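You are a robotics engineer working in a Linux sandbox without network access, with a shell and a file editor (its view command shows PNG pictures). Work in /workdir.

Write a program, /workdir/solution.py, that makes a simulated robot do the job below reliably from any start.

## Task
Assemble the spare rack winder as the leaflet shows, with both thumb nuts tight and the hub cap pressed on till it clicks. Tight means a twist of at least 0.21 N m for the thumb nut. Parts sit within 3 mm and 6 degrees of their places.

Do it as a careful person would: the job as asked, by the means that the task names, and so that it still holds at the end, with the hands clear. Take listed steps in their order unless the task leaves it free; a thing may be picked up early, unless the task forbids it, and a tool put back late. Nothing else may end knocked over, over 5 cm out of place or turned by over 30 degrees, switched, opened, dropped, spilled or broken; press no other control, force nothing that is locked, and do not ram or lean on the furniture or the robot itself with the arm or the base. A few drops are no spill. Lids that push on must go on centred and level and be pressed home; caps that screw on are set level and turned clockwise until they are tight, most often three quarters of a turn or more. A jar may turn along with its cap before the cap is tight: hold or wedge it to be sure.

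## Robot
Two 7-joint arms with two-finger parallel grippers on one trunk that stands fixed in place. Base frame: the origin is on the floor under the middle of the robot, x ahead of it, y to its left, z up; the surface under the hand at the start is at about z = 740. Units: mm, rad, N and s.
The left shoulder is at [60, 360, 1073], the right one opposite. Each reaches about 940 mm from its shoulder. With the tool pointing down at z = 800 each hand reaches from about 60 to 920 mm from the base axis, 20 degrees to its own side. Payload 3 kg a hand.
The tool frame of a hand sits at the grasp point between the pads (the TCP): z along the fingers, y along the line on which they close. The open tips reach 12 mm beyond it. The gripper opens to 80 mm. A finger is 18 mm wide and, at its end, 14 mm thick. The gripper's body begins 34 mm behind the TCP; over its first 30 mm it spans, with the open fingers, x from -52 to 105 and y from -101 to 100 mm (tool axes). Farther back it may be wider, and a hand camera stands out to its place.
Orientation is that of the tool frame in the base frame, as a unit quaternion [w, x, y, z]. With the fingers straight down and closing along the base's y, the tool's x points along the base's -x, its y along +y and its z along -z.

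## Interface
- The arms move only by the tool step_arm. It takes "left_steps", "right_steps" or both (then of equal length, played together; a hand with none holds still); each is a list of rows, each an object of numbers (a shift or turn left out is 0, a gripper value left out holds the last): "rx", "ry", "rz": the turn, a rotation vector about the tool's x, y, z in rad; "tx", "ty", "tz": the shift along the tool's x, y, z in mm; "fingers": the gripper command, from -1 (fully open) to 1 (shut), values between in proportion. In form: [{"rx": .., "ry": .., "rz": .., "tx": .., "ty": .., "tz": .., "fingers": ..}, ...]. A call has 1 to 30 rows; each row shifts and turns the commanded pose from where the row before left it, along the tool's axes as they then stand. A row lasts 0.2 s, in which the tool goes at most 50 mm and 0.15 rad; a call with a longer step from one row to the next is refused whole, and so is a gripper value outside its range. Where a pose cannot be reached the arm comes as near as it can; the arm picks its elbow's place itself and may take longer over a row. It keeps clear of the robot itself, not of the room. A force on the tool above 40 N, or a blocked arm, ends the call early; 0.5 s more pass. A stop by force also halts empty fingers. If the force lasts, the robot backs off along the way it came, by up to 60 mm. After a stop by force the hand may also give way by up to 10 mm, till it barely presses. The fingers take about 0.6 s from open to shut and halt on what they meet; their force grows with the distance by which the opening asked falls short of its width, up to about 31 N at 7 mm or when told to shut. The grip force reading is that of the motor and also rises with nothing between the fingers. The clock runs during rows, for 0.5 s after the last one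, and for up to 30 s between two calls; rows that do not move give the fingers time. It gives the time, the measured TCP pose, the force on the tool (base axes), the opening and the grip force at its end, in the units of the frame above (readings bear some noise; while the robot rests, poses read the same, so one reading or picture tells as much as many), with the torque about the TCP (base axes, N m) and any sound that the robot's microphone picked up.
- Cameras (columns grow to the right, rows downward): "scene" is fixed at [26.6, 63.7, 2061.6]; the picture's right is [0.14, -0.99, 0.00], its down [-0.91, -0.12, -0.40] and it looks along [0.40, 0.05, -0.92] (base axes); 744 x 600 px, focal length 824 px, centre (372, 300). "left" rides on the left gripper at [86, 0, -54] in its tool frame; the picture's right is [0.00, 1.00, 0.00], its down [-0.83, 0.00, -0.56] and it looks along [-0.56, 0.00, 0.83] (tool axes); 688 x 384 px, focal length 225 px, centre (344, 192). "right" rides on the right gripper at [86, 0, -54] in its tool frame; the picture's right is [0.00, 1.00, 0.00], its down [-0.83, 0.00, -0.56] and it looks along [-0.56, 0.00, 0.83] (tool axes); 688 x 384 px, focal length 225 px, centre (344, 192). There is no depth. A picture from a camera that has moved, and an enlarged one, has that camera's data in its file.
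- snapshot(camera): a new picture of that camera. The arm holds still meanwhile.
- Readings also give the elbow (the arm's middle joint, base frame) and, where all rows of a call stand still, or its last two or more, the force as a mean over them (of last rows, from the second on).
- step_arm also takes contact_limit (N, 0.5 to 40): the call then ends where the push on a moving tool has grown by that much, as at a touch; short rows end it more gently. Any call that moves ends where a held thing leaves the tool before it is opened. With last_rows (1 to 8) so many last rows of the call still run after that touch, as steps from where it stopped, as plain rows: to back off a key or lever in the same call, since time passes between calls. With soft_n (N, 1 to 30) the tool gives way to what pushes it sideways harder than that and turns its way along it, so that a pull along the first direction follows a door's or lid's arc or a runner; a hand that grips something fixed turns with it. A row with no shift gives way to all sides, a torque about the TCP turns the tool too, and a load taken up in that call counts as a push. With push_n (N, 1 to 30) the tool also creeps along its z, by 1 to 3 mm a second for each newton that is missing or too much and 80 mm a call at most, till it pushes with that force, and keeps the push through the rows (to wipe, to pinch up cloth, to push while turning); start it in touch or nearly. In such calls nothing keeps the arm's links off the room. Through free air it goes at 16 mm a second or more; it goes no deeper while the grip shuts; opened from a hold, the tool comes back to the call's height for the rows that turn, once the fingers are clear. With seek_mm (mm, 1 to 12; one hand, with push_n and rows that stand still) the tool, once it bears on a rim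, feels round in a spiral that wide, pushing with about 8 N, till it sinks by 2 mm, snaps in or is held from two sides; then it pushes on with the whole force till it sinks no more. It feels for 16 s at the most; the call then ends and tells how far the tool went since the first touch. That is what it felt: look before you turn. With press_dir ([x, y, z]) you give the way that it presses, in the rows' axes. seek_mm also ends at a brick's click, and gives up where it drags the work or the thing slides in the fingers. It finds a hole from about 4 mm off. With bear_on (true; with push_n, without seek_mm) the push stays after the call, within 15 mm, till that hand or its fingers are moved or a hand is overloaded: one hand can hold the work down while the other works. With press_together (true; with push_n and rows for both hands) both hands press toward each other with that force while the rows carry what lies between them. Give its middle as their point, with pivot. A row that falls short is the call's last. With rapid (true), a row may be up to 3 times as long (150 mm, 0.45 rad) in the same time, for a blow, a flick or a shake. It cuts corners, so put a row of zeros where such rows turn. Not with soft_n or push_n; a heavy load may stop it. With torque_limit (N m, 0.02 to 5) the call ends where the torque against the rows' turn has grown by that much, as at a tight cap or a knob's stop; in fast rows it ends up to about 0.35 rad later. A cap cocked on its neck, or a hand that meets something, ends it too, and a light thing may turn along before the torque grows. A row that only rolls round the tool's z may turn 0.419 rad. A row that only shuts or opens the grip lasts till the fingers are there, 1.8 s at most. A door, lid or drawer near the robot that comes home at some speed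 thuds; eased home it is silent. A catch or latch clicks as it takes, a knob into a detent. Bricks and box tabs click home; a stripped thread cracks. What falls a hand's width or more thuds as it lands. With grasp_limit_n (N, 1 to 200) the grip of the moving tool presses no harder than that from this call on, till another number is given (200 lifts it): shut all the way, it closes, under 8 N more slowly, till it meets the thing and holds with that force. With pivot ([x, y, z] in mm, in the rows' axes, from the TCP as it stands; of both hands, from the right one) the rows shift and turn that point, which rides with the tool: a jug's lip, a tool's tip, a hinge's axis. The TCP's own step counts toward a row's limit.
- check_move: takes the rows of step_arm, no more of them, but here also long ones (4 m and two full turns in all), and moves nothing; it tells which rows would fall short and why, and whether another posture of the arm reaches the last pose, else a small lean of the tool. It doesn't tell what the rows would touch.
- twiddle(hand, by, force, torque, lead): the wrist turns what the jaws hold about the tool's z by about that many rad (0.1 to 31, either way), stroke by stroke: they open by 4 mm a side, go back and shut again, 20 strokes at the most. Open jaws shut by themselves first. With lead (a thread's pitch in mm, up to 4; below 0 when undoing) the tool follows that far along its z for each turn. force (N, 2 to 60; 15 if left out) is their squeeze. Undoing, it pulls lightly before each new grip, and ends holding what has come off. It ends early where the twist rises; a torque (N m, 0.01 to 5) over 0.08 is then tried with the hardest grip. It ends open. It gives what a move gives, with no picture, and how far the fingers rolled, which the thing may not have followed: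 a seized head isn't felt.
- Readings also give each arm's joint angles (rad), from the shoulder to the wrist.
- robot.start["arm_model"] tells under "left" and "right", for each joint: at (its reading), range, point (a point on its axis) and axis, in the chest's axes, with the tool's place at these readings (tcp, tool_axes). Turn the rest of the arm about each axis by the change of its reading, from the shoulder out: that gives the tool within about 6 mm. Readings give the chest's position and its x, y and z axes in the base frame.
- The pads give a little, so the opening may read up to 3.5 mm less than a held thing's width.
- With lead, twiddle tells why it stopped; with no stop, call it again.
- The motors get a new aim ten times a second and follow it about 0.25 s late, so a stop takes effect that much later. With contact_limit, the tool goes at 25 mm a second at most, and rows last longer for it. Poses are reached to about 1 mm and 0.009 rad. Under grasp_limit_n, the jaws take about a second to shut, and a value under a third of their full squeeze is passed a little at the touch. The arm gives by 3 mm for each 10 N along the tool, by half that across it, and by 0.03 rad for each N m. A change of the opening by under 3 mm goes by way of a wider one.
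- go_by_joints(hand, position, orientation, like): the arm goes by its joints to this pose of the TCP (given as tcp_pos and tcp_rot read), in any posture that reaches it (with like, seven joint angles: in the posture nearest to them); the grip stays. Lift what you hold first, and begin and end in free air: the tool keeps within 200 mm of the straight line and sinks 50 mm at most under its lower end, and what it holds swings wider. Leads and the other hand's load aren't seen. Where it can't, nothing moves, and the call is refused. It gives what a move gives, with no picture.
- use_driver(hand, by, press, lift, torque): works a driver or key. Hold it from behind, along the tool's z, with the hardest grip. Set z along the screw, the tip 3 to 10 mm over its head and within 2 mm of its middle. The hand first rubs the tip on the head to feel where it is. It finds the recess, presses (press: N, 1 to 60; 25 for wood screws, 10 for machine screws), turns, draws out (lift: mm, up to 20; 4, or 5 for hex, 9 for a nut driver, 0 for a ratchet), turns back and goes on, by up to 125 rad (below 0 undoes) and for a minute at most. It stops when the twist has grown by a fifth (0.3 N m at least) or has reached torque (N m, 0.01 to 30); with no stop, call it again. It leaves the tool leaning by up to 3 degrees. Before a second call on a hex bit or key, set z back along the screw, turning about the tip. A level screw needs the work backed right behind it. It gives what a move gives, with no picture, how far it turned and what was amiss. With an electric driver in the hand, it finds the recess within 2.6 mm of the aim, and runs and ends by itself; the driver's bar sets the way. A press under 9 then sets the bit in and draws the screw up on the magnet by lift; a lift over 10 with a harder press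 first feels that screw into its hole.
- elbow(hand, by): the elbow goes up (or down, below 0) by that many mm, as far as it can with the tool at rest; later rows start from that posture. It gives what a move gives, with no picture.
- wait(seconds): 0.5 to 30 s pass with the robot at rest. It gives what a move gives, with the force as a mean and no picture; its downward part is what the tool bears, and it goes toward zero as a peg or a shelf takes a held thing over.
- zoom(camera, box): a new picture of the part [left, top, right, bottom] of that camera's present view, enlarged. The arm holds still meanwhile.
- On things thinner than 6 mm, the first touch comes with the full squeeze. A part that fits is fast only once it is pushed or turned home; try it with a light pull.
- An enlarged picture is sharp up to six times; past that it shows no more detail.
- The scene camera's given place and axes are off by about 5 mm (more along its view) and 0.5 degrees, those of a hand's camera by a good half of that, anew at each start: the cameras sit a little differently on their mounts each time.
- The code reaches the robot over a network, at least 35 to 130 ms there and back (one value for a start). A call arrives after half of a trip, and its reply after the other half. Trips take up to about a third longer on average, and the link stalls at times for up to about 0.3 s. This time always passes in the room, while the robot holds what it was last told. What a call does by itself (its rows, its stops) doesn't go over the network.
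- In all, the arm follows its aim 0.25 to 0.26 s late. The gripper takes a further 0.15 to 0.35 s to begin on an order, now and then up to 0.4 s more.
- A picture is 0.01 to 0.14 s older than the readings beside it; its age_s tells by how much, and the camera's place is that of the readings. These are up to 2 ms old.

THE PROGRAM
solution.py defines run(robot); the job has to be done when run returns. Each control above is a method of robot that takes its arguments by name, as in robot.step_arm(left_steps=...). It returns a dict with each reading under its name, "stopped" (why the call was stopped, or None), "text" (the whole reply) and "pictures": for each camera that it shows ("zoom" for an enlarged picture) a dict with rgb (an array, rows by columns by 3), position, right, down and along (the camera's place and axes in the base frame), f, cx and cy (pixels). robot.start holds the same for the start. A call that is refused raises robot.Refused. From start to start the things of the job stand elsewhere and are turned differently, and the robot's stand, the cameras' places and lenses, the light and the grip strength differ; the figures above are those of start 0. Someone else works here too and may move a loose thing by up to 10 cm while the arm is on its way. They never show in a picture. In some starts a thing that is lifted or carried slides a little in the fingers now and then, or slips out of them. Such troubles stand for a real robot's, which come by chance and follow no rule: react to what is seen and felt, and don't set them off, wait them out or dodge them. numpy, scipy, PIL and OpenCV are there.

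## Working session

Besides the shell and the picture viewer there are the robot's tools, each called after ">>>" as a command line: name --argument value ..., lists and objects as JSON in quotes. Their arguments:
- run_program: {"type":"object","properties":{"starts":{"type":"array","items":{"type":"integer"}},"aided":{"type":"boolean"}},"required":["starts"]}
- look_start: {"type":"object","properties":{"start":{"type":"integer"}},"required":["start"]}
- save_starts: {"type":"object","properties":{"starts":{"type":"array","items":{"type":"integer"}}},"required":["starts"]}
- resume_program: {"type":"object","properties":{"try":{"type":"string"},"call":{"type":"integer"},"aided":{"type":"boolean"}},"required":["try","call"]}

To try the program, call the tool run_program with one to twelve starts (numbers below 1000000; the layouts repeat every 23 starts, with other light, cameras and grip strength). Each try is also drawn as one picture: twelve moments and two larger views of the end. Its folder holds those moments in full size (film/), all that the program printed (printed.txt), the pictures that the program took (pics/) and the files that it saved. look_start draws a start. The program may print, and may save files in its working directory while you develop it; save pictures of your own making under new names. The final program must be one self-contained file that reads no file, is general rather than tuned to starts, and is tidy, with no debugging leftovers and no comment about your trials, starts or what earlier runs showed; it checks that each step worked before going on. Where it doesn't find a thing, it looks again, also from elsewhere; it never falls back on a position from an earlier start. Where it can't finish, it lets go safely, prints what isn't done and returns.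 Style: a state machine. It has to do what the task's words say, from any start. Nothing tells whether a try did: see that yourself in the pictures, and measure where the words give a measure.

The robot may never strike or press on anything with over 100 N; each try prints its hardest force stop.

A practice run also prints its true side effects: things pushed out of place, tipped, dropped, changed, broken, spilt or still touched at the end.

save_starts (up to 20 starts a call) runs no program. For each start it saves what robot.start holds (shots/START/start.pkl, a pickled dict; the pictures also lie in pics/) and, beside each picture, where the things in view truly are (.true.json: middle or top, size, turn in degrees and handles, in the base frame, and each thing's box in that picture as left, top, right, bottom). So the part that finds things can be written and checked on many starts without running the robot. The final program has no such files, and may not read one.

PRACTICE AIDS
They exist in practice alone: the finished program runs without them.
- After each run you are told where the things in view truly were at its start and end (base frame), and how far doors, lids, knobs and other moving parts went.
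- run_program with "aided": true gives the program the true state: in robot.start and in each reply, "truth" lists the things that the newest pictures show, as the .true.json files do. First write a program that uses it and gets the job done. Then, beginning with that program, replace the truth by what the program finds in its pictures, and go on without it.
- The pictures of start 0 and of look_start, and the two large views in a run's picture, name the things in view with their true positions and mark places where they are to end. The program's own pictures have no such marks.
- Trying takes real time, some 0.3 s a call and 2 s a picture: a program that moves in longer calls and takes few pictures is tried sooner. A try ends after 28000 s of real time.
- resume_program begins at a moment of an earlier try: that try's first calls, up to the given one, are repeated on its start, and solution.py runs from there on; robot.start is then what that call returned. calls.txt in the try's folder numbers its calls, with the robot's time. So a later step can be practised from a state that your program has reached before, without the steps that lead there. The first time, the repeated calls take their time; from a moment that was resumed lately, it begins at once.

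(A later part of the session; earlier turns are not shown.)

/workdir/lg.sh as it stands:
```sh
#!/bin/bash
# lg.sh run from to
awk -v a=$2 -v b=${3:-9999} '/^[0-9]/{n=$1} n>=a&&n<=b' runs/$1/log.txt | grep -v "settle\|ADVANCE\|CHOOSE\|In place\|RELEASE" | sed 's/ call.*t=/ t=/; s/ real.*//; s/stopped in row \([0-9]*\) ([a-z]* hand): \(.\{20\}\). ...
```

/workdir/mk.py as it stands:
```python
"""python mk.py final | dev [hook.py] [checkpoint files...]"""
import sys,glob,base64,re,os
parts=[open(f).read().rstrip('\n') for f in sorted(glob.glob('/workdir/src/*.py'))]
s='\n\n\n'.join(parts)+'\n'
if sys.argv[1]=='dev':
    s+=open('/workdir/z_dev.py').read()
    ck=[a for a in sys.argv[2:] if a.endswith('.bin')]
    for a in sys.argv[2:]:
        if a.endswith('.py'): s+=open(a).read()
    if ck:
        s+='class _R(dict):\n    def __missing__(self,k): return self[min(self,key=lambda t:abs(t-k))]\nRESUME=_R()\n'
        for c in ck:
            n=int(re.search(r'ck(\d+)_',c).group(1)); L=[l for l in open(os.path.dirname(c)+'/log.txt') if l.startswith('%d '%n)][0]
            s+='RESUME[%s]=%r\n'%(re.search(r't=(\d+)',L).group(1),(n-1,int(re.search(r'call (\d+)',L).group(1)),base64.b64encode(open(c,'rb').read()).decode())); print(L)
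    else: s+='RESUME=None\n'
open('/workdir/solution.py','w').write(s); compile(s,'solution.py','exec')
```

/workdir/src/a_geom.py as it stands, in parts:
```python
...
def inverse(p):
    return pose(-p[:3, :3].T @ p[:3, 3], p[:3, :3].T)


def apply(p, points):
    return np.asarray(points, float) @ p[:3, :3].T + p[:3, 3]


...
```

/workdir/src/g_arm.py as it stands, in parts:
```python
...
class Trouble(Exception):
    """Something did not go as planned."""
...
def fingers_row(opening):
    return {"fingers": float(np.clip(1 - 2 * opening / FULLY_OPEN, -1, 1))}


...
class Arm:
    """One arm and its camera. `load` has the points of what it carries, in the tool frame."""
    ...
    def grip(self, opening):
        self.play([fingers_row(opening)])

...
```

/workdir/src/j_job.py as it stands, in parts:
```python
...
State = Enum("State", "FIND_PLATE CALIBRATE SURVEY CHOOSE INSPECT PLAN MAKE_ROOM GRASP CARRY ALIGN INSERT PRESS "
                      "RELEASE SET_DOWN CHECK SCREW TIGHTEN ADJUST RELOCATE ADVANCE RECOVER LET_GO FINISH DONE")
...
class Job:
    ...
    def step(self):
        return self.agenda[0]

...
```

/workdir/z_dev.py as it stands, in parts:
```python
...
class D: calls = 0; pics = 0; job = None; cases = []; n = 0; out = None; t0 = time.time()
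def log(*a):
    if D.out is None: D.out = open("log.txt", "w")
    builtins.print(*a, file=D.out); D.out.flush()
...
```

```bash
cd /workdir && sed -n 143,168p runs/022_start134/calls.txt | cut -c1-420; echo; W=200 ./lg.sh 022_start136 160 175; echo;  W=200 ./lg.sh 022_start116 182 200
```

```text
143 342.6 s step_arm
144 342.8 s zoom
145 342.9 s zoom
146 345.3 s check_move
147 347.7 s step_arm
148 348.7 s step_arm
149 349.7 s step_arm
150 353.3 s step_arm
151 354.6 s step_arm
152 355.6 s step_arm
153 356.8 s step_arm
154 358.6 s step_arm
155 361.3 s step_arm
156 361.4 s zoom
157 361.5 s zoom
158 364.0 s check_move
159 367.3 s step_arm
160 368.3 s step_arm
161 369.3 s step_arm
162 370.3 s step_arm
163 372.7 s step_arm
164 373.9 s step_arm
165 375.1 s step_arm
166 376.4 s step_arm
167 378.6 s step_arm
168 382.2 s step_arm

160 GRASP [hub cap on the shaft] t=1152
 loose p619 [-0.1 -0.3] L1.21
 stop: r7 the force on the too [ 763.8 -181. 769.2] [-0.9 0.5 -0.3]
 >> The fingers did not close on the hub cap.
161 INSPECT [hub cap on the shaft] t=1160
 examine p625 hub cap [ 763.2 -179.8 750. ] t[-1. -0.1] y-149.3 off 0.7 L1.33
162 PLAN [hub cap on the shaft] t=1166
 grasp right c2 lean0 op37 h0 [ 763. -180. 766.] tilt0 tw25 st644
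163 GRASP [hub cap on the shaft] t=1166
 loose p628 [-0. -0.2] L1.30
 stop: r10 the force on the too [ 762.9 -180.9 769.5] [-0.6 -0.4 0.5]
 >> The fingers did not close on the hub cap.
164 INSPECT [hub cap on the shaft] t=1179
 examine p635 hub cap [ 763.9 -179.2 748.9] t[-0.9 -0.6] y-146.9 off 1.4 L1.29
165 PLAN [hub cap on the shaft] t=1183
 grasp right c10 lean-12 op37 h0 [ 762. -180. 764.] tilt12 tw-37 st606
166 GRASP [hub cap on the shaft] t=1183
 loose p638 [ 0.2 -0.1] L1.26
167 CARRY [hub cap on the shaft] t=1195
 held p643 d [ 0.5 -0.1 -1.2] r [-0. -0.8 -0.1] L1.10 op19.9
 placing c3 [717. -4. 848.] tilt11 tw-71 st624 part [717.3 -3.7 834. ] t[-0. -0.] y-165.5
168 ALIGN [hub cap on the shaft] t=1199
 held p646 d [ 0.2 0.1 -0.1] r [-0.1 0.3 0. ] L1.07 op19.9
 plate p647 moved [-0.3 0. ] yaw -90.50 m0.79
169 INSERT [hub cap on the shaft] t=1204
 at [25.1 -0.5 96.9] t[0.1 0.3] y-74.7 F [0.1 0.1 0.3]
170 PRESS [hub cap on the shaft] t=1206
 ~ heard: snap
 F [-0.8 -1.3 9.2] Tz 0.02 fastened True
172 CHECK [hub cap on the shaft] t=1216
 plate p663 moved [0.1 0.3] yaw -90.44 m0.83
 mounted p662 [25. 0. 94.] t[0. 0.] y0.3 L1.32
175 CHECK [crank handle on the shaft] t=1218
 plate p666 moved [-0.1 -0.1] yaw -90.47 m0.79
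 mounted p665 [25. 0. 62.8] t[0.1 0. ] y39.1 L0.91

182 GRASP [crank handle on the shaft] t=1264
 loose p719 [0.1 0.4] L1.10
 stop: r8 the force on the too [ 745.2 -122. 766.1] [0.6 0. 0.8]
 >> The fingers did not close on the crank handle.
183 INSPECT [crank handle on the shaft] t=1285
 examine p727 crank handle [ 769.2 -171.6 761.9] t99 y146.1 off 0.6 L0.84
184 PLAN [crank handle on the shaft] t=1292
 grasp left c55 lean-54 op24 h3 [ 738. -119. 763.] tilt38 tw-133 st659
185 GRASP [crank handle on the shaft] t=1305
 loose p732 [ 0.1 -0.1] L1.12
 stop: r8 the arm was blocked [ 739.3 -120.1 774.3] [-0.1 0.6 -0.2]
 >> The fingers did not close on the crank handle.
186 INSPECT [crank handle on the shaft] t=1320
 examine p742 crank handle [ 769. -171.6 762.2] t99 y146.1 off 0.3 L0.79
187 PLAN [crank handle on the shaft] t=1336
 grasp right c92 lean-54 op24 h3 [ 738. -119. 763.] tilt38 tw74 st609
188 GRASP [crank handle on the shaft] t=1336
 loose p746 [0.3 0.9] L1.09
189 CARRY [crank handle on the shaft] t=1361
 >> carry: the crank handle is no longer in the fingers
190 RECOVER [crank handle on the shaft] t=1361
 >> The crank handle has slipped out of the fingers.
 stop: r1 the held thing left [ 737.3 -118.9 836.5] [0.3 0.8 0.2]
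 >> recover: the right arm was stopped: stopped in row 1 (right hand): the held thing left the tool; the commanded pose is now the measured one
191 RECOVER [crank handle on the shaft] t=1364
193 SURVEY [crank handle on the shaft] t=1366
 found 7s cap [ 577 -348] t4 1.23, handle [ 719 -122] t93 0.90 MISSING []
195 INSPECT [crank handle on the shaft] t=1408
 examine p785 crank handle [ 684.8 -162.7 762.7] t97 y91.2 off 1.2 L0.89
196 PLAN [crank handle on the shaft] t=1428
 grasp right c142 lean-60 op29 h2 [ 690. -163. 772.] tilt40 tw-52 st707
197 GRASP [crank handle on the shaft] t=1428
 loose p788 [0.3 0. ] L1.01
198 CARRY [crank handle on the shaft] t=1461
 >> carry: the crank handle is no longer in the fingers
199 RECOVER [crank handle on the shaft] t=1461
 >> The crank handle has slipped out of the fingers.
 stop: r1 the held thing left [ 692.8 -164.1 812.5] [-1.2 -0.2 0.5]
 >> recover: the right arm was stopped: stopped in row 1 (right hand): the held thing left the tool; the commanded pose is now the measured one
200 RECOVER [crank handle on the shaft] t=1463
```

```bash
cd /workdir && cat src/h_plan.py
```

```text
# --------------------------------------------------------------------------
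# The leaflet, and the planning of grasps
# --------------------------------------------------------------------------

class Step:
    """A part goes over a post to a height on the wall plate, turned to a spin where that matters.

    Its gates are the heights of the tips that its bores must pass on the way down.
    """

    def __init__(self, kind, post, seat, spin=None, gates=None):
        self.kind, self.post, self.spin = kind, post, spin
        x, y, _, tip = POSTS.get(post, (0, 0, 0, 0))
        self.place, self.gates = shift(x, y, seat) @ turn(EZ, spin or 0), gates or [tip]
        self.seat = seat

    def __str__(self):
        return f"{self.kind.name} on the {self.post}"

    def offset(self, plate, where):
        """How far to the side of its place a part is."""
        return np.linalg.norm((where - plate @ self.place)[:2, 3])

    def preference(self, plate, thing):
        """Of two alike parts, the one on the side of the post is taken."""
        return apply(inverse(plate), thing.centre)[0] * self.place[0, 3]

    def bodies(self, plate):
        """What the step adds to the winder."""
        return [(self.kind.plain, plate @ self.place)]


class Errand:
    """A part that is in the way, or soon will be out of reach, is only moved to a free spot of the bench."""

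    def __init__(self, thing):
        self.kind, self.origin = thing.kind, thing.centre

    def __str__(self):
        return f"{self.kind.name} to a free spot"

    def offset(self, plate, where):
        return np.inf

    def preference(self, plate, thing):
        return -np.linalg.norm(thing.centre - self.origin)

    def bodies(self, plate):
        return []


PAWL_STEP, CRANK_STEP = Step(K_PAWL, "pin", 8, spin=160), Step(K_CRANK, "shaft", 63.3, spin=40)
CAP_STEP = Step(K_CAP, "shaft", 94)
# A step that comes up a second time is checked again: later work may have turned the part.
AGENDA = [Step(K_RATCHET, "shaft", 8), PAWL_STEP, Step(K_DRUM, "axle", 8), Step(K_DRUM, "axle", 22),
          Step(K_LARGE, "axle", 36), Step(K_SMALL, "shaft", 34),
          Step(K_SLEEVE, "left stud", 8), Step(K_SLEEVE, "right stud", 8), PAWL_STEP,
          Step(K_COVER, "sleeves", 55.3, spin=0, gates=[104, 76.5]),
          Step(K_NUT, "left stud", 63.3), Step(K_NUT, "right stud", 63.3), CRANK_STEP, CAP_STEP, CRANK_STEP, PAWL_STEP]
THREAD_START = 71.0


class Hold:
    """A way to hold a part: across a width, on a stretch (span) of the z axis of a frame on the part.

    The point `at` on that line lies `depth` beyond the TCP. The fingers must stay off the solids to `avoid`.
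    A square hold closes along the frame's y, any other from all round. A firm one bears a push on the bore.
    """

    def __init__(self, width, span, at, depth, avoid=(), frame=np.eye(4), square=False, most_lean=180, firm=True,
                 cost=0):
        self.width, self.span, self.at, self.depth, self.avoid = width, span, at, depth, avoid
        self.frame, self.square, self.most_lean, self.firm, self.cost = frame, square, most_lean, firm, cost
        self.point = apply(frame, at * EZ)


HOLDS = {
    K_RATCHET: [Hold(15.8, (10, 26), 19, 5, avoid=[0]), Hold(30, (0, 10), 6, 8, cost=40)],
    K_PAWL: [Hold(13.9, (0, 20), 14, 8, avoid=[1]),
             Hold(19.8, (-3, 20), 2, 8, frame=shift(z=10) @ turn(EY, 90) @ turn(EZ, 90), square=True, cost=60)],
    K_DRUM: [Hold(54, (0, 14), 7, 7)],
    K_LARGE: [Hold(24, (8, 18), 14.5, 7.5, avoid=[0]), Hold(70, (0, 8), 5, 9, cost=50)],
    K_SMALL: [Hold(24.5, (0, 20), 12, 6)],
    K_SLEEVE: [Hold(17.8, (0, 47), 38, 5)],
    K_COVER: [Hold(44, (0, 8), 4, 6, frame=shift(x), square=True, most_lean=31, cost=abs(x) / 5) for x in (0, -10, 10)],
    K_NUT: [Hold(27, (5, 15), 10.5, 7)],
    K_CRANK: [Hold(20, (0, 30), 24, 7, square=True, most_lean=19),
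              Hold(18, (36, 68), 52, 4, avoid=[1], frame=shift(80), firm=False, cost=25),
              Hold(20, (0, 30), 12, 4, avoid=[1], cost=35),
              Hold(8, (20, 66), 43, 7, avoid=[0, 2], frame=shift(z=26) @ turn(EY, 90) @ turn(EZ, 90), square=True, cost=20)],
    K_CAP: [Hold(20.8, (0, 13), 7.5, 8)],
}
RELEASE_GAP = 5

# `held` is the part's pose in the tool frame.
Grasp = namedtuple("Grasp", "cost arm tool opening hold lean held")
# Where the tool lets go, and the step that this serves, or None on the bench.
Placing = namedtuple("Placing", "cost tool step spin")


def turns(axis, angles):
    return np.array([turn(axis, angle) for angle in angles])


def approaches(frame, hold):
    """Tool poses from above for a hold on the z of a frame, with their leans from that axis and their slides."""
    spins = (0, 180) if hold.square else heading(frame[2]) + np.arange(0, 360, 15)
    leans = [lean for lean in range(-174, 181, 6) if abs(lean) <= hold.most_lean]
    slides = (0, 2) if frame[2, 2] > 0.98 else (-9, -4, 0, 2, 4, 6, 8, 10)
    tools = (frame @ np.array([shift(z=hold.at + slide) for slide in slides])[:, None, None] @ turns(EZ, spins)[:, None]
             @ turns(EY, 180 + np.array(leans)) @ shift(z=-hold.depth)).reshape(-1, 4, 4)
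    keep = (tilt_of(-tools[:, :3, 2]) < 52) & (np.abs(tools[:, 2, 1]) < 0.3)
    slides, _, leans = lattice(slides, spins, leans)[keep].T
    return tools[keep], leans, slides


def purchase(hold, tools):
    """The length of the hold's line that lies well within the pads, for tool poses in the hold's frame."""
    line = np.arange(hold.span[0] + 0.25, hold.span[1], 0.5)[:, None] * EZ
    x, _, z = np.moveaxis((line - tools[:, None, :3, 3]) @ tools[:, :3, :3], -1, 0)
    return 0.5 * ((np.abs(x) < 7.8) & (z > -9) & (z < 10.8)).sum(-1)


def fouls(kind, where, hold, tool, opening):
    """Whether the fingers would meet another portion of the part, coming down or closing."""
    coming = [apply(raised(tool, height), finger_points(opening)) for height in (0, 7, 14)]
    points = apply(inverse(where), np.vstack(coming + [apply(tool, finger_points(hold.width))]))
    solids = [kind.plain.solids[k] for k in hold.avoid]
    return any((points @ solid.planes[:, :3].T + solid.planes[:, 3]).max(1).min() < 1.2 for solid in solids)


def grasps(arms, thing, chart, around, shunned=()):
    """The grasps on a thing, cheapest first; `around` is the chart without it.

    Shunned are (arm, tool pose) pairs that went wrong.
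    """
    kind, found = thing.kind, []
    flips = [np.eye(4)] + [about(kind.shape.centre, turn(EX, 180))] * kind.reversible
    for arm, flip, hold, gap in itertools.product(arms, flips, HOLDS[kind], (8, 4.5)):
        where, opening = thing.where @ flip, min(hold.width + 2 * gap, FULLY_OPEN)
        if kind.reversible and where[2, 2] < -0.5:
            continue
        frame, fingers = where @ hold.frame, finger_points(opening)
        tools, leans, slides = approaches(frame, hold)
        keep = arm.strain(tools) < np.inf
        tools, leans, slides = tools[keep], leans[keep], slides[keep]
        lift = np.maximum(np.maximum(around.under_fingers(tools, fingers, TIGHT), chart.under_hand(arm, tools, TIGHT)), 0)
        tools = raised(tools, lift)
        length = purchase(hold, inverse(frame) @ tools)
        cost = (hold.cost + 4 * (8 - gap) + 0.5 * np.abs(leans) * (not hold.square or frame[2, 2] > 0.5)
                + 0.7 * np.abs(slides) + lift + 4 * np.maximum(9 - length, 0) + 50 * np.abs(tools[:, 2, 1])
                + arm.strain(tools) + around.crowding(arm, tools, fingers))
        for k in np.flatnonzero((length >= 4) & (cost < np.inf)):
            if not (hold.avoid and fouls(kind, where, hold, tools[k], opening)):
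                failures = sum(other is arm and turn_between(tool, tools[k]) < 25 for other, tool in shunned)
                found.append(Grasp(cost[k] + 50 * failures, arm, tools[k], opening, hold, leans[k], inverse(tools[k]) @ where))
    return sorted(found, key=by_cost)


def by_cost(option):
    return option[0]


def hardship(arms, thing, bench, without=(), more=()):
    """The cost of the cheapest grasp on a thing, were some things gone and more bodies there."""
    chart, around = (bench.chart(without, list(more) + own) for own in ([thing.body], []))
    return min((grasp.cost for grasp in grasps(arms, thing, chart, around)), default=np.inf)


def is_under(thing, bodies):
    """Whether the thing would catch on one of the bodies when lifted."""
    points = apply(thing.where, thing.kind.plain.sample)
    return np.mean(Chart(np.zeros(MAP_SIZE, np.float32), bodies).heights[cells(points)] > points[:, 2] + 3) > 0.02


def release_opening(hold):
    return min(hold.width + 2 * RELEASE_GAP, FULLY_OPEN)


def mountings(grasp, step, plate, chart):
    """Ways to put the grasped part on its post. It is let go as low as the hand can come."""
    arm, kind, fingers = grasp.arm, step.kind, finger_points(release_opening(grasp.hold))
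    if isinstance(step, Errand) or not grasp.hold.firm or kind is K_CAP and abs(grasp.lean) > 19:
        return []
    spins = np.arange(-165, 181, 15) if kind.round or kind is K_CRANK else np.zeros(1)
    tools = plate @ step.place @ turns(EZ, spins) @ inverse(grasp.held)
    strain = np.maximum(arm.strain(tools), arm.strain(raised(tools, step.gates[0] + 25 - step.seat)))
    spins, tools, strain = (values[strain < np.inf] for values in (spins, tools, strain))
    least = {K_NUT: THREAD_START - 1.5 - step.seat}.get(kind, 0)
    most = {K_NUT: least + 2, K_CAP: 0}.get(kind, step.gates[-1] - 8 - step.seat)
    lift = np.maximum(chart.lift(arm, tools, fingers, TIGHT), least)
    easy = np.clip(chart.lift(arm, tools, fingers, EASY), lift, np.minimum(lift + 8, most))
    tools = raised(tools, easy)
    cost = strain + 0.25 * easy + 2 * chart.crowding(arm, tools, fingers)
    cost += 0.03 * np.abs(arm.twist(tools) - arm.twist(grasp.tool))
    if kind is K_CRANK:
        cost += 0.1 * np.abs(spins) + 25 * (spins != 0)
    return [Placing(cost[k], tools[k], step, spins[k]) for k in np.flatnonzero(lift <= most)]


def set_downs(grasp, kind, spots, chart):
    """Ways to put the grasped part on free spots of the bench: upright if it can be, else on its side."""
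    arm, fingers, found = grasp.arm, finger_points(release_opening(grasp.hold)), []
    rolls = turns(EY, (0, -kind.stoop, kind.stoop) if kind.stoop else [0])
    hands = np.array([turn(EZ, yaw + 90) @ roll @ hand_down((0, 0, 0), -90, pitch)
                      for yaw in range(0, 360, 30) for roll in rolls for pitch in range(-60, 61, 6)])
    parts = hands @ grasp.held
    tilt, askew = tilt_of(parts[:, :3, 2]), tilt_of((parts @ turn(EY, -kind.stoop))[:, :3, 2])
    if kind.reversible:
        askew = np.minimum(askew, 180 - askew)
    unrest = np.minimum(2 * askew, 90 + np.abs(tilt - 90) + 200 * np.abs(hands[:, 2, 1]))
    foot = carried(parts, kind.shape.centre[None])[:, 0]
    foot[:, 2] = carried(parts, kind.shape.corners)[..., 2].min(-1)
    for spot in spots:
        tools = hands.copy()
        tools[:, :3, 3] = spot - foot
        blocked = chart.overlap(carried(tools @ grasp.held, kind.shape.sample), 14) > 1
        lift = np.maximum(chart.lift(arm, tools, fingers, TIGHT), 0) + 100 * blocked
        tools = raised(tools, lift)
        cost = unrest + 5 * lift + arm.strain(tools) + chart.crowding(arm, tools, fingers)
        cost += 0.03 * np.abs(arm.twist(tools) - arm.twist(grasp.tool))
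        found += [Placing(cost[k], tools[k], None, 0) for k in np.flatnonzero((cost < np.inf) & (lift < 15))]
    return found


def distinct(options, sector):
    """The cheapest grasp for each arm, hold, lean and sector of the last joint."""
    groups = {}
    for grasp in options:
        groups.setdefault((grasp.arm, grasp.hold, grasp.lean, (grasp.arm.twist(grasp.tool) + 180) // sector), grasp)
    return list(groups.values())


def plans(options, step, bench, arms):
    """(cost, grasp, placing), cheapest first: straight onto the post, or to the bench for a better grasp."""
    chart, detour = bench.chart(), 80
    found = sorted(((grasp.cost + placing.cost, grasp, placing)
                    for grasp in distinct(options, 60 if step.kind.round else 10)[:400]
                    for placing in mountings(grasp, step, bench.plate, chart)), key=by_cost)
    while found and found[0][0] < options[0].cost + detour:
        yield found.pop(0)
    spots = bench.free_spots(arms)[:1]
    found += [(grasp.cost + placing.cost + detour, grasp, placing) for grasp in distinct(options, 120)[:60]
              for placing in sorted(set_downs(grasp, step.kind, spots, chart), key=by_cost)[:4]]
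    yield from sorted(found, key=by_cost)


# The shut fingers come down at `tool` and then go along `way`; the thing is met after a `gap`.
Nudge = namedtuple("Nudge", "cost arm tool way gap")


def leeway(thing, direction, around):
    """How far, up to 70 mm, a thing can slide before it runs into something."""
    lengths = np.arange(0, 71, 5)
    points = apply(thing.where, thing.kind.plain.sample) + lengths[:, None, None] * direction
    buried = np.clip(around.heights[cells(points)] - points[..., 2] - 2, 0, 20).mean(1)
    return lengths[np.maximum.accumulate(buried) < buried[0] + 0.4][-1]


def pushes(arm, thing, direction, length, chart, around):
    """The best way for an arm to push a thing in a direction, as a list of one or none."""
    hands = np.array([swing(EZ, turn(EZ, side)[:3, :3] @ turn(EY, lean)[:3, 2]) @ hand_down((0, 0, 0), yaw)
                      for lean in (0, 16, 28, 40) for side in range(0, 360, 30 if lean else 360)
                      for yaw in range(0, 360, 30)])
    hands = hands[arm.strain(pose(thing.centre) @ hands) < np.inf]
    fingers, found = finger_points(0), []
    tips = carried(hands, fingers)
    lowest = tips[..., 2].min(1)
    points = apply(thing.where, thing.kind.plain.points) - thing.centre
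    points = points[np.abs(points @ np.cross(EZ, direction)) < 14]
    for height in np.arange(points[:, 2].min() + 3, points[:, 2].max() - 2.5, 4)[:6] if len(hands) else ():
        rear = (points[points[:, 2] > height - 1] @ direction).min()
        front = np.where(tips[..., 2] - lowest[:, None] <= points[:, 2].max() - height, tips @ direction, -np.inf).max(1)
        tools = hands.copy()
        tools[:, :3, 3] = thing.centre + (rear - front - 4)[:, None] * direction + (height - lowest)[:, None] * EZ
        cost = arm.strain(tools) + 0.5 * (height - points[:, 2].min()) + 30 * np.abs(tools[:, 2, 1])
        cost[chart.under_hand(arm, tools, TIGHT) > 0] = np.inf
        for gone in np.linspace(0, length + 4, 6):
            tools, cost = tools[cost < np.inf], cost[cost < np.inf]
            along = pose(gone * direction) @ tools
            cost += np.where(around.lift(arm, along, fingers, TIGHT) > 0, np.inf, 0.1 * arm.strain(along))
        found += [Nudge(c, arm, tool, (length + 4) * direction, 4) for c, tool in zip(cost, tools) if c < np.inf]
    return sorted(found, key=by_cost)[:1]


def nudges(arms, thing, bench, tried):
    """Ways to push a thing to where it is easier to take, cheapest first; `tried` are earlier directions."""
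    chart, around, found = bench.chart(), bench.chart(without=[thing]), []
    aim = (bench.free_spots(arms) + [bench.plate[:3, 3] - 150 * EX])[0]
    for direction in turns(EZ, range(0, 360, 30))[:, :3, 0]:
        room = leeway(thing, direction, around)
        for length in (room, room / 2):
            options = [n for arm in arms if length >= 15 for n in pushes(arm, thing, direction, length, chart, around)]
            if options:
                there = Thing(thing.kind, pose(length * direction) @ thing.where)
                cost = min(hardship(arms, there, bench, without=[thing]), 200)
                cost += 0.4 * np.linalg.norm(there.centre - aim) + 30 * sum(way @ direction > 0.8 for way in tried)
                found += [nudge._replace(cost=nudge.cost + cost) for nudge in options]
                break
    return sorted(found, key=by_cost)
```

```bash
cd /workdir && cat z_dev.py; grep -h -B1 -A3 "held thing left" runs/02[0-2]*/log.txt | grep -E "stop: .*held thing" | grep -v "row 1 " | cut -c1-200 | head -40
```

```text
# ===== development harness (not part of the final program) =====
import io, os, pickle, time, traceback, zlib, base64, builtins
np.set_printoptions(precision=1, suppress=True, linewidth=200)
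class D: calls = 0; pics = 0; job = None; cases = []; n = 0; out = None; t0 = time.time()
def log(*a):
    if D.out is None: D.out = open("log.txt", "w")
    builtins.print(*a, file=D.out); D.out.flush()
def print(*a): log("  >>", *a); builtins.print(*a) if not str(a[0]).startswith(("In place", "Not done")) else None
def show(W): return "%s t%s y%.1f" % (W[:3, 3], np.degrees(W[:2, 2]) if W[2, 2] > 0.95 else "%.0f" % tilt_of(W[:3, 2]), heading(W[:3, 0]))
def hand(a, T): return "%s tilt%.0f tw%.0f st%.0f" % (T[:3, 3].round(), tilt_of(-T[:3, 2]), a.twist(T), a.stretch(T))
def named():
    g = {k: v for k, v in globals().items() if isinstance(v, (Kind, Shape))}
    g.update({"step%d" % i: s for i, s in enumerate(AGENDA)}); g.update({k + ".plain": v.plain for k, v in list(g.items()) if isinstance(v, Kind) and v.plain is not v.shape})
    g.update({"hold.%s.%d" % (k.name, i): h for k, hs in HOLDS.items() for i, h in enumerate(hs)})
    g.update({"state." + s.name: s for s in State}); g.update({"cls." + c.__name__: c for c in (Job, Arm, Bench, Thing, Camera, View, Grasp, Placing, Hold, Trouble, Stuck, Errand)})
    return g
class P(pickle.Pickler):
    def persistent_id(self, o):
        if isinstance(o, Link): return "link"
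        return self.ids.get(id(o))
    def reducer_override(self, o):
        if isinstance(o, View): return object.__new__, (View,), {k: ({} if k == "cache" else v) for k, v in o.__dict__.items() if k != "rgb"}
        return NotImplemented
def dumps(o):
    f = io.BytesIO(); p = P(f, 2); p.ids = {id(v): k for k, v in named().items()}; p.dump(o); return zlib.compress(f.getvalue())
def loads(b, link=None):
    u = pickle.Unpickler(io.BytesIO(zlib.decompress(b))); g = named(); g["link"] = link; u.persistent_load = g.__getitem__; return u.load()
def case(name, **d): D.cases.append((D.n, name, dumps(d)))
def wrap_(owner, name, after):
    old = owner[name] if isinstance(owner, dict) else getattr(owner, name)
    def new(*a, **k):
        t = time.process_time(); r = old(*a, **k); after(r, time.process_time() - t, *a, **k); return r
    owner.__setitem__(name, new) if isinstance(owner, dict) else setattr(owner, name, new)
def install():
    G = globals()
    def called(r, t, link, control, **k):
        D.calls += 1
        D.pics = D.calls
        if control == "step_arm" and D.state is State.TIGHTEN: D.tz.append("%.2f" % D.job.arm.read("wrist_torque")[2])
        if control == "check_move" and "every row is in reach" not in r: log("    check_move:", r["text"][:260].replace("\n", " | "))
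        if r.get("stopped"): log("    stop:", str(r["stopped"])[:110], D.job.arm.tool[:3, 3], D.job.arm.read("force"))
        for l in r.get("text", "").split("\n"):
            if l.startswith("heard") or "seek" in l or "felt" in l or "short" in l and control != "check_move": log("    ~", l[:200])
    wrap_(Link, "call", called)
    wrap_(View, "__init__", lambda r, t, v, *a: setattr(v, "n", D.pics))
    def f(r, t, where, views, span=5): log("    plate p%d" % views[0].n, "moved", (r[0] - where)[:2, 3], "yaw %.2f" % heading(r[0][:3, 0]), "m%.2f" % r[1]); case("plate", where=where, views=views, result=r)
    wrap_(G, "follow_plate", f)
    def f(r, t, thing, view): log("    loose p%d" % view.n, (r.where - thing.where)[:2, 3], "L%.2f" % r.likeness); case("loose", thing=thing, views=[view], result=r)
    wrap_(G, "follow_loose", f)
    def f(r, t, kind, grasp, view):
        views = [view]
        h = inverse(view.tool) @ r.where
        log("    held p%d" % view.n, "d", (h - grasp.held)[:3, 3], "r", np.degrees(to_rotvec(h @ inverse(grasp.held))), "L%.2f op%.1f %.1fs" % (r.likeness, grasp.arm.opening, t)); case("held", kind=kind, grasp=grasp, views=views, result=r)
    wrap_(G, "follow_held", f)
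    def f(r, t, step, plate, views): log("    mounted p%d" % views[-1].n, show(inverse(plate) @ r.where), "L%.2f %.1fs" % (r.likeness, t)); case("mounted", step=step, plate=plate, views=views, result=r)
    wrap_(G, "follow_mounted", f)
    def f(r, t, kind, guess, floor, views): log("    examine p%d" % views[-1].n, kind.name, show(r.where), "off %.1f L%.2f %.1fs" % (np.linalg.norm(r.centre - guess.centre), r.likeness, t)); case("examine", kind=kind, guess=guess, floor=floor, views=views, result=r)
    wrap_(G, "examine", f)
    def f(r, t, wanted, scan, taken, known):
        miss = list(wanted); [miss.remove(x.kind) for x in r]
        log("    found %.0fs" % t, ", ".join("%s %s t%.0f %.2f" % (x.kind.name.split()[-1], x.centre[:2].round().astype(int), tilt_of(x.where[:3, 2]), x.likeness) for x in r), "MISSING", [k.name for k in miss]); case("survey", wanted=wanted, views=scan.views, taken=taken, known=known, result=r)
    wrap_(G, "recognise", f)
    def f(r, t, shape, where, views, reaches): log("    calib", show(r), ["%.2f" % agreement(PLATE, r, [v]) for v in views], [a.camera.mount[:3, 3] for a in D.job.arms])
    wrap_(G, "calibrate", f)
    old_settle = Arm.settle
    def settle(arm, goal):
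        c = D.calls; old_settle(arm, goal); log("    settle %d" % (D.calls - c), (goal - arm.tool)[:3, 3], "%.1f" % turn_between(goal, arm.tool))
    Arm.settle = settle
    old = Job.perform
    def perform(job, state):
        D.job = job; D.n += 1
        if state in (State.CHOOSE, State.INSPECT, State.PLAN, State.GRASP, State.CARRY, State.CHECK, State.SURVEY, State.SCREW, State.ALIGN):
            open("ck%03d_%d.bin" % (D.n, D.calls), "wb").write(dumps((job, state)))
        log("%d %s [%s] call %d t=%.0f real %.0f" % (D.n, state.name, job.agenda[0] if job.agenda else "", D.calls, job.link.now["clock"], time.time() - D.t0))
        if time.time() - D.t0 > D.cap: print("CUT by dev cap"); return State.DONE
        if D.hook: state = D.hook(job, state) or state
        D.state = state; D.tz = []
        nxt = old(job, state); a = job.arm
        if nxt is State.RECOVER and job.trouble is not None and not isinstance(job.trouble, Trouble): log("".join(traceback.format_exception(job.trouble)))
        if D.tz: log("    Tz", *D.tz)
        if state is State.PLAN and nxt is State.GRASP: g = job.grip; log("    grasp", a.name, "c%.0f lean%d op%.0f h%d" % (g.cost, g.lean, g.opening, HOLDS[job.thing.kind].index(g.hold)), hand(a, g.tool))
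        if state is State.CARRY and nxt in (State.ALIGN, State.SET_DOWN): p = job.placing; log("    placing c%.0f" % p.cost, hand(a, p.tool), "part", show(p.tool @ job.grip.held))
        if state is State.INSERT: log("    at", show(inverse(job.bench.plate) @ a.tool @ job.grip.held), "F", a.read("force"))
        if state in (State.TIGHTEN, State.PRESS): log("    F", a.read("force"), "Tz %.2f" % a.read("wrist_torque")[2], "fastened", job.step in job.fastened)
        return nxt
    Job.perform = perform
D.hook = None; D.cap = 4200
def run(robot):
    install()
    try:
        if RESUME:
            link = Link(robot); D.n, D.calls, blob = RESUME[robot.start["clock"]]; job, state = loads(base64.b64decode(blob), link); job.run(state)
        else:
            Job(robot).run()
    except Exception:
        log(traceback.format_exc()); builtins.print(traceback.format_exc()[-900:])
    finally:
        pickle.dump(D.cases, open("cases.pkl", "wb"))
        builtins.print("end: left", len(D.job.agenda), "states", D.n, "calls", D.calls, "real %.0f" % (time.time() - D.t0), "cpu %.0f" % time.process_time())
    stop: stopped in row 9 (right hand): the held thing left the tool; the commanded pose is now the measured one [595.3 -84.  865.8] [0.5 0.1 1. ]
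    stop: stopped in row 10 (left hand): the held thing left the tool; the commanded pose is now the measured one [670.5  77.5 877.9] [ 1. -2. -2.]
    stop: stopped in row 21 (left hand): the held thing left the tool; the commanded pose is now the measured one [716.6 142.8 874.1] [0.  0.1 0.5]
    stop: stopped in row 16 (left hand): the held thing left the tool; the commanded pose is now the measured one [538.8 228.2 842. ] [ 1.2 -1.  -0.2]
    stop: stopped in row 4 (left hand): the held thing left the tool; the commanded pose is now the measured one [760.8 432.4 805.8] [ 0.  -0.9 -0.4]
    stop: stopped in row 8 (left hand): the held thing left the tool; the commanded pose is now the measured one [ 488.8 -119.1  861.6] [1.8 1.3 0.4]
    stop: stopped in row 13 (left hand): the held thing left the tool; the commanded pose is now the measured one [640.7  68.5 877.6] [0.8 2.1 0.1]
    stop: stopped in row 29 (right hand): the held thing left the tool; the commanded pose is now the measured one [456.5 -41.5 822.8] [ 0.6 -0.4 -0.7]
    stop: stopped in row 8 (left hand): the held thing left the tool; the commanded pose is now the measured one [521.2  26.2 883. ] [-0.7  0.7 -1.2]
    stop: stopped in row 15 (right hand): the held thing left the tool; the commanded pose is now the measured one [423.5  70.3 833.5] [ 1.3  0.  -0.2]
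    stop: stopped in row 15 (right hand): the held thing left the tool; the commanded pose is now the measured one [614.6  -5.7 873.1] [-0.3 -0.1 -0.2]
    stop: stopped in row 12 (right hand): the held thing left the tool; the commanded pose is now the measured one [639.1  59.4 869.5] [-1.7  2.5  0.4]
    stop: stopped in row 21 (left hand): the held thing left the tool; the commanded pose is now the measured one [556.6 180.  866.5] [-0.2 -0.8  0.2]
    stop: stopped in row 4 (left hand): the held thing left the tool; the commanded pose is now the measured one [491.8 436.9 795.3] [-0.1  0.1  0.3]
    stop: stopped in row 12 (left hand): the held thing left the tool; the commanded pose is now the measured one [690.3 209.1 872. ] [-0.5 -1.9 -0.7]
    stop: stopped in row 9 (left hand): the held thing left the tool; the commanded pose is now the measured one [620.9 236.7 873.7] [-0.3 -1.2 -0.4]
    stop: stopped in row 6 (left hand): the held thing left the tool; the commanded pose is now the measured one [720.4 105.2 818. ] [0.2 0.7 0.6]
    stop: stopped in row 8 (left hand): the held thing left the tool; the commanded pose is now the measured one [656.8 131.5 879.6] [-0.8 -2.4 -0.6]
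```

```bash
cd /workdir && cat src/e_kinds.py src/f_chart.py
```

```text
# --------------------------------------------------------------------------
# Recognition
# --------------------------------------------------------------------------

def resting(tilts, sides=(0,), step=30):
    """Rotations of a part that leans by the tilts toward some sides of its own, at all headings."""
    return [turn(EZ, yaw) @ turn(EY, tilt) @ turn(EZ, -side)
            for tilt in tilts for side in sides for yaw in np.arange(0, 360, step)]


class Kind:
    """A sort of part: its shape and colours, and groups of ways it may lie, likeliest first.

    A toothed part also has a plain shape, for pictures too coarse to show its teeth.
    It is sought within a span (mm) of where its colours show, and a likeness above `sure` ends the search.
    Stood on the bare bench, a part may stoop by some degrees toward its own x.
    """

    def __init__(self, name, shape, colours, rests=None, reversible=False, teeth=0, plain=None, span=10, stoop=0,
                 sure=0.85):
        self.name, self.shape, self.colours, self.sure = name, shape, colours, sure
        self.round, self.reversible = rests is None, reversible
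        self.teeth, self.plain, self.span, self.stoop = teeth, plain or shape, span, stoop
        overturned = [] if reversible else resting((120, 150)) + [turn(EY, 180)]
        self.rests = rests or [[np.eye(4)], resting((25, 55, 90)) + overturned]


METAL = (GREY, DARK)
K_PLATE = Kind("wall plate", PLATE, (STEEL, DARK), [resting([0], step=6)], span=30)
K_COVER = Kind("cover plate", COVER, METAL, [resting([0], step=6)], span=30)
K_CRANK = Kind("crank handle", CRANK, METAL, [resting([90], (90, -90), 10), resting([0, 16], step=10)],
               span=50, stoop=16, sure=0.75)
K_LARGE = Kind("large gear", LARGE_GEAR, (GOLD,), teeth=44,
               plain=Shape([rod(34.3, 0, 8), rod(12, 8, 18)], bore(4.3, 18)))
K_DRUM = Kind("wire drum", DRUM, METAL, reversible=True)
K_RATCHET = Kind("ratchet wheel", RATCHET, METAL, teeth=12, plain=Shape([rod(14.7, 0, 10), rod(7.9, 10, 26)], bore(4.4, 26)))
K_SLEEVE = Kind("spacer sleeve", SLEEVE, METAL, reversible=True)
K_SMALL = Kind("small gear", SMALL_GEAR, (GOLD,), reversible=True, teeth=14, plain=Shape([rod(12.2, 0, 20)], bore(4.4, 20)))
K_NUT = Kind("thumb nut", NUT, (GOLD,), sure=1.1)
K_PAWL = Kind("pawl", PAWL, (RED,), [resting([0], step=20), resting([90], (80, -80, 180), 20) + resting([180, 150], step=20)])
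K_CAP = Kind("hub cap", CAP, (BLUE, OTHER))
SEARCH_ORDER = [K_PLATE, K_COVER, K_LARGE, K_DRUM, K_PAWL, K_CAP, K_NUT, K_SMALL, K_RATCHET, K_SLEEVE, K_CRANK]


def colour_match(kind, where, views):
    """The share of the kind's colours inside its silhouette, less that in a band round it."""
    counts = np.zeros((2, 2))
    for view in views:
        label, mask = view.materials(), view.silhouette([(kind.plain, where)])
        x, y, w, h = cv2.boundingRect(mask)
        band = int(np.clip(4 * view.scale(where[:3, 3]), 4, 24))
        crop = np.s_[max(y - band, 0):y + h + band, max(x - band, 0):x + w + band]
        label, mask = label[crop], mask[crop]
        near, far = (cv2.dilate(mask, np.ones((2 * r + 1,) * 2)) for r in (band // 3, band))
        for row, part in zip(counts, (mask > 0, far > near)):
            row += np.isin(label[part], kind.colours).sum(), (label[part] != UNSEEN).sum()
    inside, around = counts[:, 0] / (counts[:, 1] + 20)
    return inside - around


class Thing:
    """A part at a pose. Its likeness is about 0.4 by chance and above 1 for a clear sighting."""

    def __init__(self, kind, where, likeness=0.0, examined=False):
        self.kind, self.where, self.likeness, self.examined = kind, where, likeness, examined

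    @property
    def centre(self):
        return apply(self.where, self.kind.shape.centre)

    @property
    def corners(self):
        return apply(self.where, self.kind.shape.corners)

    @property
    def body(self):
        return self.kind.plain, self.where


def judge(kind, where, views):
    return Thing(kind, where, agreement(kind.plain, where, views) + 0.5 * colour_match(kind, where, views))


def likeliest(things):
    return max(things, key=lambda thing: thing.likeness)


def search(kind, rotations, spot, views, span, count):
    """The few poses of the kind near a spot on the bench that best match the edges there."""
    step = 2.5 if span < 20 else 5
    across = np.arange(-span, span + 1, step)
    shifts = lattice(across, across, np.arange(TABLE, BOARD_TOP + 10, 1.8 * step) - spot[2])
    found = []
    for rotation in rotations:
        centre, lowest = apply(rotation, kind.shape.centre), apply(rotation, kind.shape.corners)[:, 2].min()
        start = shift(*(spot[:2] - centre[:2]), spot[2] - lowest) @ rotation
        found.append(best_shift(kind.plain, start, views, shifts, 0.55 * step))
    return best_of(found, count)


def spots(kind, scan, taken):
    """Places where the kind's colours gather, densest first, and last those of anything else."""
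    share = np.maximum(scan.share(kind.colours) ** 2, 0.25 * ~scan.bare) * ~taken * np.where(scan.fringe, 0.6, 1)
    size = np.ptp(kind.shape.corners, axis=0)
    blur = (0.2 * size[0] if size[0] > 150 else 0.3 * size[1]) / CELL
    density = cv2.GaussianBlur(share, (0, 0), blur)
    rows, columns = np.nonzero((density == ndimage.maximum_filter(density, int(3 * blur) | 1)) & (density > 0.15))
    found = []
    for k in np.argsort(-density[rows, columns]):
        spot = np.append(cell_middles(rows[k], columns[k]), scan.floor[rows[k], columns[k]])
        if all(np.linalg.norm(spot - other) > 1.3 * kind.span for other in found):
            found.append(spot)
    return found[:16]


def nearest_views(views, point, count):
    seeing = [view for view in views if view.shows(point + lattice((-12, 12), (-12, 12), [10]), 6).sum() >= 3]
    return sorted(seeing, key=lambda view: np.linalg.norm(view.eye - point))[:count]


def best_fit(kind, starts, views):
    return likeliest(judge(kind, fit(kind.plain, start, views, (5, 4, 3, 2, 2, 1.5)), views) for start in starts)


def sightings(kind, rotations, scan, taken):
    """The best match of the kind at each of its spots. A long part is sought coarsely first."""
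    for spot in spots(kind, scan, taken):
        views = nearest_views(scan.views, spot, 4)
        if len(views) >= 2:
            thing = best_fit(kind, search(kind, rotations, spot, views[:3], kind.span, 2 if kind.round else 4), views)
            if kind.span > 20 and 0.42 < thing.likeness < kind.sure:
                spot = np.append(thing.centre[:2], spot[2])
                thing = best_fit(kind, [thing.where] + search(kind, rotations, spot, views[:3], 12.5, 4), views)
            yield thing


def recognise(wanted, scan, taken, known):
    """Finds the wanted kinds (a list with repeats) outside the taken cells, first where they were known to lie."""
    wanted, found, doubtful = list(wanted), [], []

    def consider(thing, least):
        nonlocal taken
        if thing.likeness < least:
            doubtful.append(thing)
        elif thing.kind in wanted and not taken[cells(thing.centre)]:
            wanted.remove(thing.kind)
            found.append(thing)
            taken = taken | footprint(*thing.body, 5)

    for thing in known:
        views = nearest_views(scan.views, thing.centre - 5 * EZ, 4)
        if len(views) >= 2:
            consider(best_fit(thing.kind, [thing.where], views), 0.7 if thing.examined else thing.kind.sure)
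    for group in (0, 1):
        for kind in [kind for kind in SEARCH_ORDER if kind in wanted]:
            for thing in sightings(kind, kind.rests[group], scan, taken) if group < len(kind.rests) else ():
                consider(thing, kind.sure)
                if kind not in wanted:
                    break
    for thing in sorted(doubtful, key=lambda thing: -thing.likeness):
        consider(thing, 0.6)
    return found


def sharpen(kind, where, views, **limits):
    """Fits a nearly right pose closely, with the teeth in step where there are any."""
    if kind.teeth:
        spins = np.linspace(0, 360 / kind.teeth, 8, endpoint=False)
        where = max((where @ turn(EZ, a) for a in spins), key=lambda w: agreement(kind.shape, w, views, 2))
    return fit(kind.shape, where, views, (1.2, 1, 0.7, 0.5, 0.4), **limits)


def appraise(kind, where, views):
    """The thing with its likeness by the exact shape, for enlarged views."""
    return Thing(kind, where, agreement(kind.shape, where, views, 1.5) + 0.5 * colour_match(kind, where, views))


def evidence(kind, where, views):
    """Likeness with a bonus for a pose that accounts for more edges."""
    length = sum(trace(kind.shape, where, view)[3].sum() for view in views)
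    return appraise(kind, where, views).likeness + 0.3 * np.log(length + 1)


def refine(kind, starts, views):
    """The best close fit from the starts, tried again from round it lest it has caught on a shadow."""
    def best(poses):
        return max((sharpen(kind, where, views) for where in poses), key=lambda where: evidence(kind, where, views))

    where = best(starts)
    nudges = np.vstack([np.eye(6)[2:5], -np.eye(6)[2:5]]) * [0, 0, 3.5, 0.09, 0.09, 0]
    pivot = apply(where, kind.shape.centre)
    where = best([where] + [fit(kind.plain, moved(where, nudge, pivot), views, (2, 2, 1.5)) for nudge in nudges])
    return appraise(kind, where, views)


def examine(kind, guess, floor, views):
    """The likeliest pose of the kind where close views show something like the guess."""
    spot = np.append(guess.centre[:2], floor)
    starts = [guess.where] if guess.kind is kind else []
    for rotations in kind.rests:
        starts += search(kind, rotations, spot, views, 7.5, min(5, len(rotations)))
    things = [judge(kind, fit(kind.plain, where, views, (4, 3, 3, 2, 2, 1.2)), views) for where in starts]
    things.sort(key=lambda thing: -thing.likeness)
    return refine(kind, [thing.where for thing in things[:5]], views)
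# --------------------------------------------------------------------------
# What is in the hand's way
# --------------------------------------------------------------------------

def slab(outline, half_width, spacing):
    """Points round an outline in x and z that is drawn out to both sides along y."""
    outline = np.array(outline, float)
    rim = [point for a, b in zip(outline, np.roll(outline, -1, 0))
           for point in np.linspace(a, b, int(np.ceil(np.linalg.norm(b - a) / spacing)), endpoint=False)]
    across = np.linspace(-half_width, half_width, int(np.ceil(2 * half_width / spacing)) + 1)
    return np.array([(x, y, z) for x, z in rim for y in across])


FINGER_POINTS = slab([(0, 12), (14, 12), (15, -10), (27, -27), (27, -34), (12, -34), (8, -12), (0, -10)], 9, 5)
HAND_POINTS = np.vstack(
    [slab([(19, -34), (25, -42), (31, -55), (31, -100), (-31, -100), (-31, -55), (-25, -42), (-19, -34)], 101, 10.2),
     slab([(-52, -36), (-28, -36), (-28, -80), (-52, -80)], 14, 10),
     slab([(88, -43), (105, -68), (85, -82), (35, -112), (28, -100), (68, -56)], 15, 10)]
    + [at_height(circle(52, count=18), z) for z in range(-100, -271, -17)])
WRIST_POINTS = 62 * unit(lattice((-2, -1, 0, 1, 2), (-2, -1, 0, 1, 2), [-1]))

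# Margins in mm: beside and under the fingers, then beside and under the rest of the hand.
TIGHT, EASY, WIDE = (2, 1.5, 5, 4), (5, 2, 14, 10), (14, 15, 14, 15)


def finger_points(opening):
    one = FINGER_POINTS[:, [1, 0, 2]] + (0, opening / 2, 0)
    return np.vstack([one, one * (1, -1, 1)])


def carried(tools, points):
    """Where points of the tool frame are for each of some tool poses."""
    return points @ tools[..., :3, :3].swapaxes(-1, -2) + tools[..., None, :3, 3]


def raised(tools, heights):
    out = np.array(tools)
    out[..., 2, 3] += heights
    return out


def stamp(heights, solid, where):
    """Raises the map to the upper surface of a solid."""
    rows, columns = cells(apply(where, solid.corners))
    patch = np.s_[rows.min():rows.max() + 1, columns.min():columns.max() + 1]
    normals = solid.planes[:, :3] @ where[:3, :3].T
    slope = np.where(np.abs(normals[:, 2]) < 1e-6, 1e-6, normals[:, 2])
    outside = cell_middles(*np.mgrid[patch]) @ normals[:, :2].T + solid.planes[:, 3] - normals @ where[:3, 3]
    levels = -outside / slope
    top, bottom = levels[..., slope > 0].min(-1), levels[..., slope < 0].max(-1)
    heights[patch] = np.where(top >= bottom, np.maximum(heights[patch], top), heights[patch])


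class Chart:
    """The height of everything on the bench. From a pose that clears it, the way straight up is free."""

    def __init__(self, ground, bodies):
        self.heights = ground.copy()
        for shape, where in bodies:
            for solid in shape.solids:
                stamp(self.heights, solid, where)
        self.grown = {margin: cv2.dilate(self.heights, disc(margin)) for margin in (2, 5, 14)}

    def overlap(self, points, margin):
        return (self.grown[margin][cells(points)] - points[..., 2]).max(-1)

    def under_fingers(self, tools, fingers, margins):
        return self.overlap(carried(tools, fingers), margins[0]) + margins[1]

    def under_hand(self, arm, tools, margins):
        hand = np.concatenate([carried(tools, HAND_POINTS), arm.wrist(tools)[..., None, :] + WRIST_POINTS], -2)
        return self.overlap(hand, margins[2]) + margins[3]

    def lift(self, arm, tools, fingers, margins):
        """How far each tool pose must rise to keep the margins; `fingers` are points of the tool frame."""
        return np.maximum(self.under_fingers(tools, fingers, margins), self.under_hand(arm, tools, margins))

    def crowding(self, arm, tools, fingers):
        """A cost for tool poses that leave less room than is easy."""
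        return np.clip(self.lift(arm, tools, fingers, EASY), 0, 15)

    def hides(self, point, radius, eyes):
        """For each eye, by how much things outside the radius stand above its line of sight to the point."""
        lines = point + np.linspace(0.05, 0.7, 50)[:, None] * (eyes - point)[:, None]
        beyond = np.linalg.norm((lines - point)[..., :2], axis=-1) > radius
        return np.maximum((self.grown[2][cells(lines)] - lines[..., 2]) * beyond, 0).max(1)


class Bench:
    """What is known of the bench: unnamed things as heights, the loose parts, and the winder so far."""

    def __init__(self):
        self.ground = np.full(MAP_SIZE, TABLE + 110, np.float32)
        self.floor = self.bare = self.plate = None
        self.loose = []
        self.mounted = {}  # step: the part's pose on the wall plate

    def winder(self, without=()):
        parts = [(step.kind.plain, self.plate @ where) for step, where in self.mounted.items() if step not in without]
        return [] if self.plate is None else [(PLATE, self.plate)] + parts

    def bodies(self, without=()):
        return self.winder(without) + [thing.body for thing in self.loose if thing not in without]

    def chart(self, without=(), more=()):
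        """The chart without some things or steps, and with more bodies."""
        return Chart(self.ground, self.bodies(without) + list(more))

    def neighbours(self, point, radius):
        """The loose things near a point, nearest first."""
        distances = {thing: np.linalg.norm((thing.centre - point)[:2]) for thing in self.loose}
        return sorted((thing for thing in self.loose if distances[thing] < radius), key=distances.get)

    def adopt(self, scan):
        """Takes the scan's heights, but for where the known bodies account for them."""
        self.ground, self.floor, self.bare = scan.heights.copy(), scan.floor, scan.bare
        for shape, where in self.bodies():
            self.clear(shape, where, 25 if shape is PLATE else 10)

    def clear(self, shape, where, margin):
        patch = footprint(shape, where, margin)
        self.ground[patch] = self.floor[patch]

    def free_spots(self, arms):
        """Places that both arms reach, with level bench all round and far from its edge, best first."""
        top = ndimage.binary_fill_holes(self.bare)
        level = cv2.morphologyEx(self.floor, cv2.MORPH_GRADIENT, disc(2)) == 0
        free = top & level & (self.chart().heights <= self.floor + 1)
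        rows, columns = (index[::10, ::10].ravel() for index in np.indices(MAP_SIZE))
        room, inland = (CELL * ndimage.distance_transform_edt(np.pad(mask, 1))[rows + 1, columns + 1] for mask in (free, top))
        spots = np.column_stack([cell_middles(rows, columns), self.floor[rows, columns]])
        hands = np.array([hand_down(spot + 20 * EZ) for spot in spots])
        stretch = np.max([arm.stretch(hands) for arm in arms], 0)
        cost = np.maximum(stretch - 620, 0) + 3 * np.maximum(75 - room, 0) + np.maximum(150 - inland, 0) + 0.05 * stretch
        cost[room < 35] = np.inf
        return [spots[k] for k in np.argsort(cost)[:12:4] if cost[k] < np.inf]
```

```bash
cd /workdir && cat > hook_drop.py <<'EOF'
_play = Arm.play
D.rng = None; D.cap = 5800; D.drops = 0
def _dropping(arm, rows, **o):
    job = D.job
    if D.rng is None: D.rng = np.random.default_rng(int(abs(arm.link.robot.start["left_tcp_pos"][0] * 10 + arm.link.robot.start["right_tcp_pos"][1] * 1000)))
    if D.state is State.CARRY and job.holding and len(rows) > 7 and not o and D.rng.random() < 0.33:
        k = max(int(len(rows) * D.rng.uniform(0.4, 1.0)), 3)
        rows = [dict(r) for r in rows[:k]]
        rows[k - 2].update(fingers_row(arm.opening + 9))
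        _play(arm, rows)
        log("    TESTDROP", job.step.kind.name, "row", k, "at", apply(inverse(job.bench.plate) @ arm.tool @ job.grip.held, job.step.kind.shape.centre))
        _play(arm, [fingers_row(0)])
        D.drops += 1
        raise Trouble("test drop")
    return _play(arm, rows, **o)
Arm.play = _dropping
_print = print
def print(*a):
    if "test drop" in str(a[0]) or "slipped out" in str(a[0]) or "left the tool" in str(a[0]): log("  >>", *a)
    else: _print(*a)
EOF
python mk.py dev hook_drop.py
```

```text
(no output)
```

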